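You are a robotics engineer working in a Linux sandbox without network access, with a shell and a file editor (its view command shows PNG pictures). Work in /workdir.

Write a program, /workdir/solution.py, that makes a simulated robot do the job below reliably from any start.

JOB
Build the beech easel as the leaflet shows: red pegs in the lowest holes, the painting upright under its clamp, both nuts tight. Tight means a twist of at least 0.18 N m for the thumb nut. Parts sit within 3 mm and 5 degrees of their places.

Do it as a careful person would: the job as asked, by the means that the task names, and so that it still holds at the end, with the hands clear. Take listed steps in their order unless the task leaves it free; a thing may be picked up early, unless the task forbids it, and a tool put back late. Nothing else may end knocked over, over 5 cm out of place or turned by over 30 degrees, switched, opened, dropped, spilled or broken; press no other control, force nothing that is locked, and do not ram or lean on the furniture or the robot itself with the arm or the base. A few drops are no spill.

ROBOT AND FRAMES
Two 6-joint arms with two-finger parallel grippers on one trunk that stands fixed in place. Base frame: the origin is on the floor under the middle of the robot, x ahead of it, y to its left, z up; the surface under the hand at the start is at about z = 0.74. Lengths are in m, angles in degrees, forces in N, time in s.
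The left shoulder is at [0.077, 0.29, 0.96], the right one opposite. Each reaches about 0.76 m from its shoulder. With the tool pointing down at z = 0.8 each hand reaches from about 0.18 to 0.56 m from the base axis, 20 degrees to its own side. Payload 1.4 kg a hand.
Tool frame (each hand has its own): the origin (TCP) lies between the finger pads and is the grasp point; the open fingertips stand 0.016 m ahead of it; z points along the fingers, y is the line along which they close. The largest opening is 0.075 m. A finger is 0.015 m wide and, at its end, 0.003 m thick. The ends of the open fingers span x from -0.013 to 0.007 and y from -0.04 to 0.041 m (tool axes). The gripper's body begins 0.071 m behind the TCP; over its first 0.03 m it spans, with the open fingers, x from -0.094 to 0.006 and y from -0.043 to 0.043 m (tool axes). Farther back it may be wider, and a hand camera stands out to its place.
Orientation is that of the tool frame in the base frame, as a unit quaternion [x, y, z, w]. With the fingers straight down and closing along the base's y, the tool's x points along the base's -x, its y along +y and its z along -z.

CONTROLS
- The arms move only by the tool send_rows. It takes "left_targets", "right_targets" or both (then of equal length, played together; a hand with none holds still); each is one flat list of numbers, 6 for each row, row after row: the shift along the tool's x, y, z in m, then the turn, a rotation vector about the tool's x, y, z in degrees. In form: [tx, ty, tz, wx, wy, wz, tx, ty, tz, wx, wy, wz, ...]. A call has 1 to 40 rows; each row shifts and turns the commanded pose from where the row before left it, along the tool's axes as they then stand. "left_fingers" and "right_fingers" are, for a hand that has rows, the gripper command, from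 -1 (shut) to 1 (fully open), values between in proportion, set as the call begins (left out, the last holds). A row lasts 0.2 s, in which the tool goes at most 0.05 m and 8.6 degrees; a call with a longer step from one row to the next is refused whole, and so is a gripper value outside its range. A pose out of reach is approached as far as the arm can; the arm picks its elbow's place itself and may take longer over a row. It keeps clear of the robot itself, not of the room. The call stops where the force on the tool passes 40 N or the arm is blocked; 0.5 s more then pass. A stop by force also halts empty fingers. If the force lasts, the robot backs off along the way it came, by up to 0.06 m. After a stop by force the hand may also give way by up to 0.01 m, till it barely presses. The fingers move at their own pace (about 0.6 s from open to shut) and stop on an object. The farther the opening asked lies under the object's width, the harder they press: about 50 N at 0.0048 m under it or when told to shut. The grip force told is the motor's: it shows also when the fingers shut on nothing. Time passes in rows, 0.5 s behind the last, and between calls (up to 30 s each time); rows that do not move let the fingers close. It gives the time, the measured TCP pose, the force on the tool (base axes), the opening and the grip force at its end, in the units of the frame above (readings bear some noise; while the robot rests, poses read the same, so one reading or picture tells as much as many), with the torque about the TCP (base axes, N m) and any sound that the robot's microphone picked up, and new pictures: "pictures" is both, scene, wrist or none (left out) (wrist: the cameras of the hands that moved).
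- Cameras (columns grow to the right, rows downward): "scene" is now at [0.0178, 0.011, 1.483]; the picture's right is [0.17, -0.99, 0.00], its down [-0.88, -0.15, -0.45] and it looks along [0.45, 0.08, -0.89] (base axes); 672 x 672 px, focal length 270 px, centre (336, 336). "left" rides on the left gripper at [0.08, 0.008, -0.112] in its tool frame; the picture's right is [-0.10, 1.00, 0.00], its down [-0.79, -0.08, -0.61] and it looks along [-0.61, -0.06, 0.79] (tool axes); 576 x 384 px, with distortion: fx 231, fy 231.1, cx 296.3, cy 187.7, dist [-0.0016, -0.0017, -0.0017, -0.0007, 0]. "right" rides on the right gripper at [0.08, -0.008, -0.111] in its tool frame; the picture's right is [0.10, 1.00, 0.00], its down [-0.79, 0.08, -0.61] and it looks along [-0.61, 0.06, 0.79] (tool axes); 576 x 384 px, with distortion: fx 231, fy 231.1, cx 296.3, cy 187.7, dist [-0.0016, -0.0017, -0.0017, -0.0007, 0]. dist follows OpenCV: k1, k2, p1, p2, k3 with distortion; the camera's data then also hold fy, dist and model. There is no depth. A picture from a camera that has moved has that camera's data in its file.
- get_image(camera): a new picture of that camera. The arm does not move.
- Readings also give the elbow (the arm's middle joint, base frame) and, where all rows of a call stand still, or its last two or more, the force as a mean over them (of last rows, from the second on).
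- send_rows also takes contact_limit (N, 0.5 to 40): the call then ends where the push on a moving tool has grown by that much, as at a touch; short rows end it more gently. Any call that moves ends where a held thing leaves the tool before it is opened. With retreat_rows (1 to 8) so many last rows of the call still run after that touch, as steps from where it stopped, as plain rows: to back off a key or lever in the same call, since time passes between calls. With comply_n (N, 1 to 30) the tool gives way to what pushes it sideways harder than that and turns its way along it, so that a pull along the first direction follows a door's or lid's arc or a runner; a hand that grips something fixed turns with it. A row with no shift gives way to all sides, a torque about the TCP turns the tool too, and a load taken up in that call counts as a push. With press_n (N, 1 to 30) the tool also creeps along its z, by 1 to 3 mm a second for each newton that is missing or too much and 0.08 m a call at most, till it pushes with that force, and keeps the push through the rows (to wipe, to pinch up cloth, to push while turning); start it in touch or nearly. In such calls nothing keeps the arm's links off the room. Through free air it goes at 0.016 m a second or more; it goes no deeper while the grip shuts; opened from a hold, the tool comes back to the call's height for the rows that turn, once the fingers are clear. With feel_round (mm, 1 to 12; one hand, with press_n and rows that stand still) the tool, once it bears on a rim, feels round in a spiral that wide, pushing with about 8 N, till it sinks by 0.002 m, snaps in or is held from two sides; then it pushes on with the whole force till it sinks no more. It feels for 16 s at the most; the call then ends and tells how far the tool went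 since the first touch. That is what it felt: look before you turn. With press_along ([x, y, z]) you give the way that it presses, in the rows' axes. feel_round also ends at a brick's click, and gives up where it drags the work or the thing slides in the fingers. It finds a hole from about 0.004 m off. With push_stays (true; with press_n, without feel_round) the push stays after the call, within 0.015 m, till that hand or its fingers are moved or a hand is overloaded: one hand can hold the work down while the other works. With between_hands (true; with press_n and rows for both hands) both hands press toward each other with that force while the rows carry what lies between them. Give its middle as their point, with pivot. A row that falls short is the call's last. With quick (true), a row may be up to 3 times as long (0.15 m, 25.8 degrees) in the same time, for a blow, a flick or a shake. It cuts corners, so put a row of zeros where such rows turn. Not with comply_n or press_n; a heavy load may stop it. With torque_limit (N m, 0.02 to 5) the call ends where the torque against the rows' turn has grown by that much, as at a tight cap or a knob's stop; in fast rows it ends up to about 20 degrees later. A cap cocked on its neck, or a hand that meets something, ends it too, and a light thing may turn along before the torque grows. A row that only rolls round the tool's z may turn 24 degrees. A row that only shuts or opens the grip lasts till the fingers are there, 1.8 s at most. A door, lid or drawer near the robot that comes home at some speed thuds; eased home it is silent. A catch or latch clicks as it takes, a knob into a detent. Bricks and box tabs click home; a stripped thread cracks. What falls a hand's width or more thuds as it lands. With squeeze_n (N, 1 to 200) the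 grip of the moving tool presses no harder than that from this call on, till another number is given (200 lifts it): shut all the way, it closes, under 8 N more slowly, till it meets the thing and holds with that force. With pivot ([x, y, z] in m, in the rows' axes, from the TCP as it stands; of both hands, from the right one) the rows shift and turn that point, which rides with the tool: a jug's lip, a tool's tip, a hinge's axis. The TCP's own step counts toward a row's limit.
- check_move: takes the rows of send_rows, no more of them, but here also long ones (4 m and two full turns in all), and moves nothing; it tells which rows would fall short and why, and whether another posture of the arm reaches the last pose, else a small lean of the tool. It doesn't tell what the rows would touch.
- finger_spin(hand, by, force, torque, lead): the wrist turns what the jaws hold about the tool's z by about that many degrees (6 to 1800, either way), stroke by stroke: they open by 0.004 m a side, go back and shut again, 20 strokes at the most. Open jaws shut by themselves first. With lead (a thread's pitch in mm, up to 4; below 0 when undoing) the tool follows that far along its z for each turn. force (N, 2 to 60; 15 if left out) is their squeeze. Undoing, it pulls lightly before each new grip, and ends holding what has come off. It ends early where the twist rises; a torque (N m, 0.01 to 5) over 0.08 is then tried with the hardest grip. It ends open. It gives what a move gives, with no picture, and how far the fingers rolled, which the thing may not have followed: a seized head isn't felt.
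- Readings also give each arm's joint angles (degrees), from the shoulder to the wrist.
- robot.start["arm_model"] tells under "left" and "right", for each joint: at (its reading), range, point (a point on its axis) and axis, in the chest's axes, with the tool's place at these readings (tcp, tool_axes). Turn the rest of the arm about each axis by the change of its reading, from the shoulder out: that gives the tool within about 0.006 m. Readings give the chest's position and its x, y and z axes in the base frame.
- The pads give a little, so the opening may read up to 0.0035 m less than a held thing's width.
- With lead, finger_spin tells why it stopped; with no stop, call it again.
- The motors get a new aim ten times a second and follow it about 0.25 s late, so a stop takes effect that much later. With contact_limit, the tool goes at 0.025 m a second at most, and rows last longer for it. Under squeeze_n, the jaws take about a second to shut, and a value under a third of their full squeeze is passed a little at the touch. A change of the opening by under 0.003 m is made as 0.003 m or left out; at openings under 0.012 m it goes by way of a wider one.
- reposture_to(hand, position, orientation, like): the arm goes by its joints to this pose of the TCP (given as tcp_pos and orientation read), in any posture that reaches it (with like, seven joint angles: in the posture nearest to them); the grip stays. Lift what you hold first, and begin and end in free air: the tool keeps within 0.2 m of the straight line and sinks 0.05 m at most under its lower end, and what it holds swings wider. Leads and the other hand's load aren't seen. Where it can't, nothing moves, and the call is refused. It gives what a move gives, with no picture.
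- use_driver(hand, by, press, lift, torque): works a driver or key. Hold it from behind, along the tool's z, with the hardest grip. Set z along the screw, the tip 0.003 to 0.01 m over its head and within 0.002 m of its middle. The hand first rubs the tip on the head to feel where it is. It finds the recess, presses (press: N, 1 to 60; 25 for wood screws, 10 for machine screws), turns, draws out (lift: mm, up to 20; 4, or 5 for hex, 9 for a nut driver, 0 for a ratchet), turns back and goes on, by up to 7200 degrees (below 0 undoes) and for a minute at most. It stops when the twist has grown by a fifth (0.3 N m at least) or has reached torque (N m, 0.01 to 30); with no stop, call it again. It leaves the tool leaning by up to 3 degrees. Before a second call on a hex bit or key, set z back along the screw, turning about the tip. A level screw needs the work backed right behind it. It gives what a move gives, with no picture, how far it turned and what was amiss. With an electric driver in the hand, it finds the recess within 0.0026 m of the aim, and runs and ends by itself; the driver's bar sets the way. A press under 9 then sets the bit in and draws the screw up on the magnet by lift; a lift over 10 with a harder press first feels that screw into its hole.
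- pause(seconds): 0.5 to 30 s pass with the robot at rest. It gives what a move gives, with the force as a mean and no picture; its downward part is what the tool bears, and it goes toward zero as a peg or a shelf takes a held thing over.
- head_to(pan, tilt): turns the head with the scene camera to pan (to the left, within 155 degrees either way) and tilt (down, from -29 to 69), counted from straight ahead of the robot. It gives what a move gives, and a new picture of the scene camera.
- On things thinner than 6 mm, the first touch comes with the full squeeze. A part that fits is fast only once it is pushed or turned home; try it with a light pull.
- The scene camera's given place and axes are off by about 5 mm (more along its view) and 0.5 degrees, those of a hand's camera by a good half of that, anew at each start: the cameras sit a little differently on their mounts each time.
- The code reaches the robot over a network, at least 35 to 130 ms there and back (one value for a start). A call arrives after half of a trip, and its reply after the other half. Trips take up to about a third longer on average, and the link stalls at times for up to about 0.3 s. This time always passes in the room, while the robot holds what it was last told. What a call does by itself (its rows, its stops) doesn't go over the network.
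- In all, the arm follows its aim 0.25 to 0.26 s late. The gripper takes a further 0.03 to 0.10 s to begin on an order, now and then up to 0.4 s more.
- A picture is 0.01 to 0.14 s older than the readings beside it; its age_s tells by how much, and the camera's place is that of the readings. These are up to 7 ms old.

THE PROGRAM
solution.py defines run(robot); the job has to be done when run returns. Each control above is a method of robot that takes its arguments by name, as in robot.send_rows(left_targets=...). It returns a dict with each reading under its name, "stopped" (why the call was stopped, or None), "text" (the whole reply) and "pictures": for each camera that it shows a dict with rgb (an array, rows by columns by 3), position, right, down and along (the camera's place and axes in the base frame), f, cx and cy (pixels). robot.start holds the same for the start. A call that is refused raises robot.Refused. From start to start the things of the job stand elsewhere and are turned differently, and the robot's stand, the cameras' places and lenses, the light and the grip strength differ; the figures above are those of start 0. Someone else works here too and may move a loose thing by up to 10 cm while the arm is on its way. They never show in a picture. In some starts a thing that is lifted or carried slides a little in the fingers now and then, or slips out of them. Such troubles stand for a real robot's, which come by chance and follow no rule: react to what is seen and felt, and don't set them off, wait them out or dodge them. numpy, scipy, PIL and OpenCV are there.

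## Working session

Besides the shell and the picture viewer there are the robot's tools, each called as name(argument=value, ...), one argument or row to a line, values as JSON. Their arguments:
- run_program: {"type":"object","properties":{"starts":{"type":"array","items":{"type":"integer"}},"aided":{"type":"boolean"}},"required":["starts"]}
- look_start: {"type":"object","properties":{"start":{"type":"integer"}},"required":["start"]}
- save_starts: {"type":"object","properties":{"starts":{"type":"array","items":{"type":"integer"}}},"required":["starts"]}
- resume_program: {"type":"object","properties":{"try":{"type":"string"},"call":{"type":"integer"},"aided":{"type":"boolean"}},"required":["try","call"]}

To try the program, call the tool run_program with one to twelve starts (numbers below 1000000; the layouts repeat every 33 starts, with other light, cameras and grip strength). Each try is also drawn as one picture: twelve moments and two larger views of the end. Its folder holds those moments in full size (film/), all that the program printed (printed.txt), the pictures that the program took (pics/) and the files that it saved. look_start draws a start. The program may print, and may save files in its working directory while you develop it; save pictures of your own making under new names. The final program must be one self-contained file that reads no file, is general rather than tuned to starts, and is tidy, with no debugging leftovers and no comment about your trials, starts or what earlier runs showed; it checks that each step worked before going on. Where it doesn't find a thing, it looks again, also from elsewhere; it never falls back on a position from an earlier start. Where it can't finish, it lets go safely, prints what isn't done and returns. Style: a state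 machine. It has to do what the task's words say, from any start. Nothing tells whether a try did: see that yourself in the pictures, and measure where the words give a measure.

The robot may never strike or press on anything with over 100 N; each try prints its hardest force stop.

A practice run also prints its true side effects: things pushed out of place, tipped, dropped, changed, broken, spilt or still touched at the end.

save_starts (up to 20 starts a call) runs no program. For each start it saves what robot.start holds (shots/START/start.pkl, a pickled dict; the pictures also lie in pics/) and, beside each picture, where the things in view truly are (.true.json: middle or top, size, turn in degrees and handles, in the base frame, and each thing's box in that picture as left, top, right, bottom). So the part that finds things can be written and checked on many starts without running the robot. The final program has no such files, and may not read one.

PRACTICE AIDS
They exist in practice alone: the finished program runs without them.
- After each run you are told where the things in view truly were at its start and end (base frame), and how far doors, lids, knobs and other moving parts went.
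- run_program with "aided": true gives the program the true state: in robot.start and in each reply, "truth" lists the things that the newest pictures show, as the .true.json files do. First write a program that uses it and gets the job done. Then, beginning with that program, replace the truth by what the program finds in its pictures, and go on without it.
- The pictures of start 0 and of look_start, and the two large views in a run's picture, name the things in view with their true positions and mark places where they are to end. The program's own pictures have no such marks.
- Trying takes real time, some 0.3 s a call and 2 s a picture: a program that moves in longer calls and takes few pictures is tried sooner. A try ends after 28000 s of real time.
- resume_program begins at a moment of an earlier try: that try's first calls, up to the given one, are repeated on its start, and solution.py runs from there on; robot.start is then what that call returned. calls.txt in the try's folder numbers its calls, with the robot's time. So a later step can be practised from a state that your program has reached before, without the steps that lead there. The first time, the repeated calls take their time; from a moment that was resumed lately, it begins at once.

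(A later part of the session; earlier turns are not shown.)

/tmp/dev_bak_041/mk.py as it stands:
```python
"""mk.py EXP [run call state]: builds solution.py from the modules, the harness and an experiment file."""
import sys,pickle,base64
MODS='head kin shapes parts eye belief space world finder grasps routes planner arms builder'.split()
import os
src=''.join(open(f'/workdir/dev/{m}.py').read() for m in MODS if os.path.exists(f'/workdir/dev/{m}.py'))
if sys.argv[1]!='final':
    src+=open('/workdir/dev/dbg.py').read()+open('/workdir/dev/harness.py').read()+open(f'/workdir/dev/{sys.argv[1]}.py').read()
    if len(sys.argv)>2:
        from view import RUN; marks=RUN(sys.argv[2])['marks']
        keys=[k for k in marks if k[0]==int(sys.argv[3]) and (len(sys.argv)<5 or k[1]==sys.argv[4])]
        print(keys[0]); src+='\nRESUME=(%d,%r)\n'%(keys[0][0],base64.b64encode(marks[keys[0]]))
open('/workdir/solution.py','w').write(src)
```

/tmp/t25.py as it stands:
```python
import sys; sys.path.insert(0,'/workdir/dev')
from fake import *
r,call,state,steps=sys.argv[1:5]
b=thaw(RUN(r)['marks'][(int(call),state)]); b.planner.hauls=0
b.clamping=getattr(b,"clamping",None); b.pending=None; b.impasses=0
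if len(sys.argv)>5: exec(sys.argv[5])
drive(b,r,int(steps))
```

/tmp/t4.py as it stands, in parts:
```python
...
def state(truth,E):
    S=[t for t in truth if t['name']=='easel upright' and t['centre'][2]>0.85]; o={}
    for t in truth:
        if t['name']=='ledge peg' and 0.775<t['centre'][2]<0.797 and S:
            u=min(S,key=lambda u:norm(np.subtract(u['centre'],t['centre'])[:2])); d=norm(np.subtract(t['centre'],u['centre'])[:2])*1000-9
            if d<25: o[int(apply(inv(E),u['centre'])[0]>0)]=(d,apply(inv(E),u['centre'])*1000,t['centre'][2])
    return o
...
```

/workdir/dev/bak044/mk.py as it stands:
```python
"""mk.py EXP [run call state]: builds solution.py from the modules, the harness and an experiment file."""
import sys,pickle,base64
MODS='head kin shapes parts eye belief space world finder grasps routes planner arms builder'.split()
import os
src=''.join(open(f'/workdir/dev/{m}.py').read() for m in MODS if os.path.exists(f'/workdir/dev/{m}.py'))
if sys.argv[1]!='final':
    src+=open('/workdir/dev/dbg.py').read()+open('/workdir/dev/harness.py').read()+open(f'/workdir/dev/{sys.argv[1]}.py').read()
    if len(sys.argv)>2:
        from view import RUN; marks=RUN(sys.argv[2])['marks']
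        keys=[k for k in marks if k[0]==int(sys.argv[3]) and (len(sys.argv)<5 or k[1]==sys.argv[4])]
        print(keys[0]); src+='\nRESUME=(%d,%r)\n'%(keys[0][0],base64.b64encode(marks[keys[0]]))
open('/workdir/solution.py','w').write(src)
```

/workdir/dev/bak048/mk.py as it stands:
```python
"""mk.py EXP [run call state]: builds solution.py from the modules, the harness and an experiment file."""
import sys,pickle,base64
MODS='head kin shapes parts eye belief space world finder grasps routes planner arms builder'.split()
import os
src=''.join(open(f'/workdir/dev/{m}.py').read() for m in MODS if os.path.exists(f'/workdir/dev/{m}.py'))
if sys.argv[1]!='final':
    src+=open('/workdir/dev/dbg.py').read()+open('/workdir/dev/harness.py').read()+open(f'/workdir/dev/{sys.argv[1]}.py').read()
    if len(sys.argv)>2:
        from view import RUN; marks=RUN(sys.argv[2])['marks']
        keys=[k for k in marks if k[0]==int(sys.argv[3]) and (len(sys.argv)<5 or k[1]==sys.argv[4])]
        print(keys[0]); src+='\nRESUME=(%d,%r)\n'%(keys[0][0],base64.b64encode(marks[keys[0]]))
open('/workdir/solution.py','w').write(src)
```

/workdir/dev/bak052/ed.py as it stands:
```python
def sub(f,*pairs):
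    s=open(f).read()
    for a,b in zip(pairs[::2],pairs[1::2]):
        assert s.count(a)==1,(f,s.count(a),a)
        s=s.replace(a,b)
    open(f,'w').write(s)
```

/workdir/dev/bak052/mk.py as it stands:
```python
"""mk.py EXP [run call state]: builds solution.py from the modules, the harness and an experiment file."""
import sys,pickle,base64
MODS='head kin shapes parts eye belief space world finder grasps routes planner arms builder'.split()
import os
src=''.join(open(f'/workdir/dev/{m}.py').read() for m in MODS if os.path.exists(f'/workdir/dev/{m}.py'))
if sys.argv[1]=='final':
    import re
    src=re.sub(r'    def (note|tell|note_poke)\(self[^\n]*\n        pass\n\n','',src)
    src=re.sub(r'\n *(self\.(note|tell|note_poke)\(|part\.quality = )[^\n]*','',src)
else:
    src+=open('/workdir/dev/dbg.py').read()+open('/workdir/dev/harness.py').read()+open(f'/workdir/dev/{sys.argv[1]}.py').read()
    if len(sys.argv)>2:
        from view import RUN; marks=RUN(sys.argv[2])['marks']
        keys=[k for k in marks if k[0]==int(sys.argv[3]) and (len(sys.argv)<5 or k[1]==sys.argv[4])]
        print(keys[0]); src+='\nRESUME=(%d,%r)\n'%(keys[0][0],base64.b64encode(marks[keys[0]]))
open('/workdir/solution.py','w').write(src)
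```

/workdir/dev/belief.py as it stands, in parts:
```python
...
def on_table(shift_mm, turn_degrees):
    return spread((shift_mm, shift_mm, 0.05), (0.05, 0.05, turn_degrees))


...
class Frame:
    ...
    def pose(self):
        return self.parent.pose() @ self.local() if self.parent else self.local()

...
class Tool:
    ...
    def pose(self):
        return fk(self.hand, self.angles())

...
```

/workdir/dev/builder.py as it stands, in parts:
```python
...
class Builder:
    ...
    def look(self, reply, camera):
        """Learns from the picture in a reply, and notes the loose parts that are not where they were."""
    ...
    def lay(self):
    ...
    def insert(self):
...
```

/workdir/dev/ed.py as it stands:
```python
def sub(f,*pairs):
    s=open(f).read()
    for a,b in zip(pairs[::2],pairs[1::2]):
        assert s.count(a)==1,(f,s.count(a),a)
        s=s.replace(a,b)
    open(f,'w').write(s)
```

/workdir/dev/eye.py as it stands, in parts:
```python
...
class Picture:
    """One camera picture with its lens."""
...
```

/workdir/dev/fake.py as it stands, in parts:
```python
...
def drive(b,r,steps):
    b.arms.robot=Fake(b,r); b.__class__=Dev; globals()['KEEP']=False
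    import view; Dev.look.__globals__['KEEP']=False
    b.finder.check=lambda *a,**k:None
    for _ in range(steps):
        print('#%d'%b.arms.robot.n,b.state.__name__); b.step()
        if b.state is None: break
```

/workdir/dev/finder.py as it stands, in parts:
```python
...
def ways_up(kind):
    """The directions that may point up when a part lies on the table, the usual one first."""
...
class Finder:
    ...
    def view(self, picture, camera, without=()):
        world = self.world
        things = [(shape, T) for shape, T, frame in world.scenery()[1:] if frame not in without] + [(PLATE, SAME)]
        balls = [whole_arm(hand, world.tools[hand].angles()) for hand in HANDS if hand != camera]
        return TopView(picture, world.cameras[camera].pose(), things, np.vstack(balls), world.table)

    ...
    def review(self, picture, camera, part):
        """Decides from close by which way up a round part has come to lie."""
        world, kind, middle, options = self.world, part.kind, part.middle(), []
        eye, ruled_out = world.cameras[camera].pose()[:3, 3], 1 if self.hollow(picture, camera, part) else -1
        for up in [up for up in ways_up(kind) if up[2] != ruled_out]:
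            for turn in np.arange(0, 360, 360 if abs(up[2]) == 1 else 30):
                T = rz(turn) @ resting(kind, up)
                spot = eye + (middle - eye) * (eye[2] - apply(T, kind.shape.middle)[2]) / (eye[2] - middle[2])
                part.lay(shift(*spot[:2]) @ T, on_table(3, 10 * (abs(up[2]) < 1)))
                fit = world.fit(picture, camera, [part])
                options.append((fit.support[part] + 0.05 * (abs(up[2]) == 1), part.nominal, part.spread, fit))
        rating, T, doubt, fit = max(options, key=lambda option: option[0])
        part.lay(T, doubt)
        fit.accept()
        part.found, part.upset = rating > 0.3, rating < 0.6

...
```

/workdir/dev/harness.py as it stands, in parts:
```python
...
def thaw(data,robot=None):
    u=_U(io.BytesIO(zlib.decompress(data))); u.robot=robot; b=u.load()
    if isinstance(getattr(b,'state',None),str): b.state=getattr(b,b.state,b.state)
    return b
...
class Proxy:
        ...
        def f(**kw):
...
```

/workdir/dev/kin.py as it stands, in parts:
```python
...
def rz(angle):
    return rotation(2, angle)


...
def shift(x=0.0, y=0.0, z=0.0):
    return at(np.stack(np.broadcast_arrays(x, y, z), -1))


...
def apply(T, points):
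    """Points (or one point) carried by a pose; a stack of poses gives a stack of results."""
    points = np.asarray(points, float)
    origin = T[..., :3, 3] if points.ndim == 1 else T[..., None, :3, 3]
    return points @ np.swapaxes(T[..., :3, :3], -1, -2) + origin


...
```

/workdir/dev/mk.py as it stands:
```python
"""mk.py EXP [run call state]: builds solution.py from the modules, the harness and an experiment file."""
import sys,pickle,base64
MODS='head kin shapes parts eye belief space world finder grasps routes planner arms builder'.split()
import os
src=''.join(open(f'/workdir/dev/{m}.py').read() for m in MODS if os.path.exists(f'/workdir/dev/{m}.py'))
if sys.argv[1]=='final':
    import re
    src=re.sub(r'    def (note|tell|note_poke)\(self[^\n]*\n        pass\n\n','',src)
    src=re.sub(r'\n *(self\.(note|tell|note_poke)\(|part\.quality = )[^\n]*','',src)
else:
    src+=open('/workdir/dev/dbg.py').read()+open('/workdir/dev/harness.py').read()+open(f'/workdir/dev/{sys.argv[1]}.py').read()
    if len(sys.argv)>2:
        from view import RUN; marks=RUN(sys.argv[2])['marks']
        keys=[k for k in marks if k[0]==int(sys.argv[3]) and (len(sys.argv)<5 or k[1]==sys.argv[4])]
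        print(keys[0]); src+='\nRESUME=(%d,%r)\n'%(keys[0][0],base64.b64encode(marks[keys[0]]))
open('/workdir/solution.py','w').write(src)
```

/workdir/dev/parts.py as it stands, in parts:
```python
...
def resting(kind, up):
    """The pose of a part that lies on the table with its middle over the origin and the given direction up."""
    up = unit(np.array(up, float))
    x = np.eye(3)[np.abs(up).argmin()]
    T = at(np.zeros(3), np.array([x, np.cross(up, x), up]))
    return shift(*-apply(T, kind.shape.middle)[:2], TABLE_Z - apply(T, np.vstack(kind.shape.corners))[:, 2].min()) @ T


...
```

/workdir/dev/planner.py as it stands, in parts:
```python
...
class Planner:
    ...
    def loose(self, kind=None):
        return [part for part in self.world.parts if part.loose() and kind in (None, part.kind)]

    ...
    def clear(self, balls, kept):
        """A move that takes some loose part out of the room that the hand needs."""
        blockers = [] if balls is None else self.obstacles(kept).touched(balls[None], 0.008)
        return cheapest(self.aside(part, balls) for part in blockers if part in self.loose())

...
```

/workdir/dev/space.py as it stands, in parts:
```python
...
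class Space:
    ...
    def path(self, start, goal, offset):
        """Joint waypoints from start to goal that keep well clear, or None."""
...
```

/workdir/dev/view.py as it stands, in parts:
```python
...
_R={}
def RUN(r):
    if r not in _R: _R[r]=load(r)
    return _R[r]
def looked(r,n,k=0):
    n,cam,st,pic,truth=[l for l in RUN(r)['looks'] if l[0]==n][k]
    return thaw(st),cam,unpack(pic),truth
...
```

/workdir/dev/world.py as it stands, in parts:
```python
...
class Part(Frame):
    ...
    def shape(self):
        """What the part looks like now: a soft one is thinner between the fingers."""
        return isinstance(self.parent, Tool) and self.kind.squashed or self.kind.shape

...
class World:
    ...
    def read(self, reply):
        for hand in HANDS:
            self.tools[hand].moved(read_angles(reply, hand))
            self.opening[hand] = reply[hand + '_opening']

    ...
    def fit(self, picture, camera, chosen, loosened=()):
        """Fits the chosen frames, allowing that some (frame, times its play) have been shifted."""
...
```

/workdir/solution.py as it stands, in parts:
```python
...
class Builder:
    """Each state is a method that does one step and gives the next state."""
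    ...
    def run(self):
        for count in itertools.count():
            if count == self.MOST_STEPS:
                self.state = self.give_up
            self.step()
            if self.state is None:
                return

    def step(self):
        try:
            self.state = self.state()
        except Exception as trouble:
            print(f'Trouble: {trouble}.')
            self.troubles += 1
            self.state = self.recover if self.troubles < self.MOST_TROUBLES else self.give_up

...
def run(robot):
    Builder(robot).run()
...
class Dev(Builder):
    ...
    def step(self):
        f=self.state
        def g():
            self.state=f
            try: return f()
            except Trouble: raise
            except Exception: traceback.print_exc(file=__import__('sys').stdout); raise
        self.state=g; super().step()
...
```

```bash
cd /workdir; cat > /tmp/t67.py <<'E'
import sys; sys.path.insert(0,'/workdir/dev')
from view import *
import view,re
def rates(b,P,cam,part):
    world,kind,middle=b.world,part.kind,part.middle(); eye=world.cameras[cam].pose()[:3,3]; out=[]
    for up in ways_up(kind):
        best=(0,0)
        for turn in np.arange(0,360,360 if abs(up[2])==1 else 30):
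            T=rz(turn)@resting(kind,up); spot=eye+(middle-eye)*(eye[2]-apply(T,kind.shape.middle)[2])/(eye[2]-middle[2])
            part.lay(shift(*spot[:2])@T,on_table(3,10*(abs(up[2])<1))); fit=world.fit(P,cam,[part]); best=max(best,(fit.support[part],fit.seen[part]))
        out.append('%.2f(%d)'%best)
    return ' '.join(out)
for r in sys.argv[1:]:
    O=open(f'/workdir/runs/{r}/out.txt').read()
    for m in re.finditer(r'approach nut \w+ seat \w+\n((?:  .*\n)+)',O):
        for n,s in re.findall(r'look#(\d+).* nut:([\d.]+)',m[1]):
            b,cam,pic,truth=looked(r,int(n)); w=b.world; p=b.move.part; P=Picture(pic); w.look(P,cam)
            if p.loose() and float(s)<0.76: print(r[-3:],n,s,rates(b,P,cam,p),flush=True)
    view._R.clear()
E
(python3 /tmp/t67.py 053_start88 053_start104 053_start75 053_start90 > /tmp/o1.txt 2>&1 &); python3 /tmp/t67.py 053_start82 053_start99 053_start111; sleep 4; cat /tmp/o1.txt
```

```text
t82 855 0.69 0.70(54) 0.68(61) 0.77(56) 0.71(57) 0.79(46)
t82 856 0.65 0.68(72) 0.67(73) 0.70(80) 0.65(70) 0.84(58)
t82 1065 0.62 0.62(69) 0.60(75) 0.46(81) 0.57(67) 0.60(77)
t82 1066 0.56 0.55(83) 0.51(77) 0.40(93) 0.48(85) 0.49(75)
t82 1076 0.46 0.46(68) 0.49(79) 0.43(76) 0.51(79) 0.80(54)
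t82 1077 0.45 0.46(68) 0.47(68) 0.38(74) 0.48(79) 0.80(75)
t88 939 0.43 0.45(45) 0.38(45) 0.40(45) 0.38(55) 0.44(54)
t88 940 0.41 0.41(55) 0.38(71) 0.33(55) 0.37(70) 0.45(64)
104 20 0.67 0.71(65) 0.61(76) 0.72(68) 0.68(74) 0.73(66)
t75 64 0.75 0.76(50) 0.63(57) 0.76(52) 0.73(56) 0.73(53)
t75 65 0.75 0.75(64) 0.63(79) 0.75(66) 0.68(68) 0.72(64)
t90 32 0.68 0.69(66) 0.63(82) 0.70(68) 0.69(72) 0.76(67)
t90 753 0.74 0.74(67) 0.72(70) 0.59(76) 0.66(73) 0.86(59)
```

```bash
cd /workdir/dev; python3 - <<'E'
from ed import sub
sub('finder.py',"""                options.append((fit.support[part] + 0.05 * (abs(up[2]) == 1), part.nominal, part.spread, fit))
""","""                likely = 0.05 if abs(up[2]) == 1 else -0.15 if up[2] > 0.5 else 0
                options.append((fit.support[part] + likely, part.nominal, part.spread, fit))
""")
E
cd ..; grep -n "screw nut" runs/053_start88/out.txt | sed -n '22,30p'; python3 /tmp/t25.py 053_start113 441 offer 7 'b.creeping=False' 2>&1 | cut -c1-150 | tail -14; python3 /tmp/t25.py 053_start82 1205 put_down 4 'b.creeping=False' 2>&1 | cut -c1-150 | tail -8
```

```text
986:#1039 2598s screw nut right seat 1
992:#1046 2615s screw nut right seat 1
998:#1054 2634s screw nut right seat 1
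1004:#1061 2652s screw nut right seat 1
1010:#1068 2670s screw nut right seat 1
1016:#1074 2684s screw nut right seat 1
1022:#1080 2700s screw nut right seat 1
1027:#1096 2723s screw nut right seat 1
1032:#1112 2748s screw nut right seat 1
#0 offer
Trouble: the right arm cannot bring the peg to its seat.
#0 recover
#2 put_down
#2 lay
  look#3 sill:0.00 foot:0.00 foot:0.00 upri:0.00 upri:0.00 peg:0.00 head:0.00 nut:0.00 
#4 release
  look#7 upri:0.00 upri:0.00 peg:0.00 head:0.00 nut:0.00 
#7 choose
Right hand: fit the peg.
#7 approach
  look#10 sill:0.00 foot:0.00 foot:0.00 upri:0.00 upri:0.00 peg:0.00 head:0.00 nut:0.00 
  look#11 sill:0.00 foot:0.00 foot:0.00 upri:0.00 peg:0.00 head:0.00 nut:0.00 
  find left nut:LOST
  eye2#31  
  find left nut:LOST
  look#33  
  find right nut:LOST
  eye2#35  
  find left nut:LOST
Trouble: the nut is not to be seen.
```

```bash
cd /workdir; python3 /tmp/t25.py 053_start82 1205 put_down 3 'b.creeping=False' 2>&1 | cut -c1-150 | tail -8; python3 - <<'E' 2>&1 | grep -v "look#\|eye2#\|settle" | cut -c1-150 | head -70
import sys; sys.path.insert(0,'/workdir/dev')
from fake import *
r='053_start88'; b=thaw(RUN(r)['marks'][(1074,'screw')]); b.creeping=True; print(b.move.turned,b.move.retakes,b.pokes_left)
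b.sighting=lambda:0.6
drive(b,r,34)
E
sed -i 's/^    TROUBLES=9.*/    TROUBLES=9; MAXTIME=6300; MAXCALLS=2400/' dev/e1.py; cat dev/e1.py dev/e12.py
```

```text
#0 put_down
  look#1 upri:0.00 upri:0.00 clam:0.00 head:0.00 nut:0.00 nut:0.00 
#1 shed
#4 release
1666.6666666666663 0 {}
#0 screw
#1 let_go
#1 release
#4 check
#4 choose
#4 tend
Right hand: push the peg home.
#9 poke
   poke #11 tip [-0.2 -5.   0.3] out 0.0  F [ 0. -0. -0.]
   poke #13 tip [-2.1  4.4  3.5] out 0.0  F [ 0. -0. -0.]
#15 choose
#15 tend
Right hand: push the peg home.
#17 brace
#23 poke
   poke #25 tip [-0.2 -5.   0.3] out 0.0 BRACED F [ 0. -0. -0.]
   poke #27 tip [-6.1 12.   9.5] out 0.0 BRACED F [ 0. -0. -0.]
#31 choose
#31 tend
Right hand: push the peg home.
#35 brace
#40 poke
   poke #42 tip [-0.2 -5.   0.3] out 0.0 BRACED F [ 0. -0. -0.]
   poke #44 tip [-8.1 15.6 12.4] out 0.0 BRACED F [ 0. -0. -0.]
#48 choose
#48 tend
Right hand: push the peg home.
#52 brace
#57 poke
   poke #59 tip [-0.2 -5.   0.3] out 0.0 BRACED F [ 0. -0. -0.]
   poke #61 tip [-10.2  19.2  15.2] out 0.0 BRACED F [ 0. -0. -0.]
#65 choose
#65 tend
Right hand: push the peg home.
#69 poke
   poke #71 tip [-0.4 -5.   0.5] out 0.0  F [ 0. -0. -0.]
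   poke #73 tip [0.2 4.7 5.4] out 0.0  F [ 0. -0. -0.]
#75 choose
#75 tend
Right hand: push the peg home.
#77 brace
#82 poke
   poke #84 tip [-0.4 -5.   0.5] out 0.0 BRACED F [ 0. -0. -0.]
   poke #86 tip [ 0.2 12.7 15. ] out 0.0 BRACED F [ 0. -0. -0.]
#90 choose
#90 tend
Right hand: push the peg home.
#94 brace
#99 poke
   poke #101 tip [-0.4 -5.   0.5] out 0.0 BRACED F [ 0. -0. -0.]
   poke #103 tip [ 0.  16.3 19.5] out 0.0 BRACED F [ 0. -0. -0.]
#107 choose
#107 tend
Right hand: push the peg home.
#111 brace
#116 poke
   poke #118 tip [-0.4 -5.   0.5] out 0.0 BRACED F [ 0. -0. -0.]
   poke #120 tip [-0.3 19.9 24.2] out 0.0 BRACED F [ 0. -0. -0.]
class E(Dev):
    TROUBLES=6; MAXTIME=6600; MAXCALLS=2400
def run(robot): launch(robot,E)
class E(Dev):
    TROUBLES=5; MAXTIME=5400; MAXCALLS=25
def run(robot): launch(robot,E)
```

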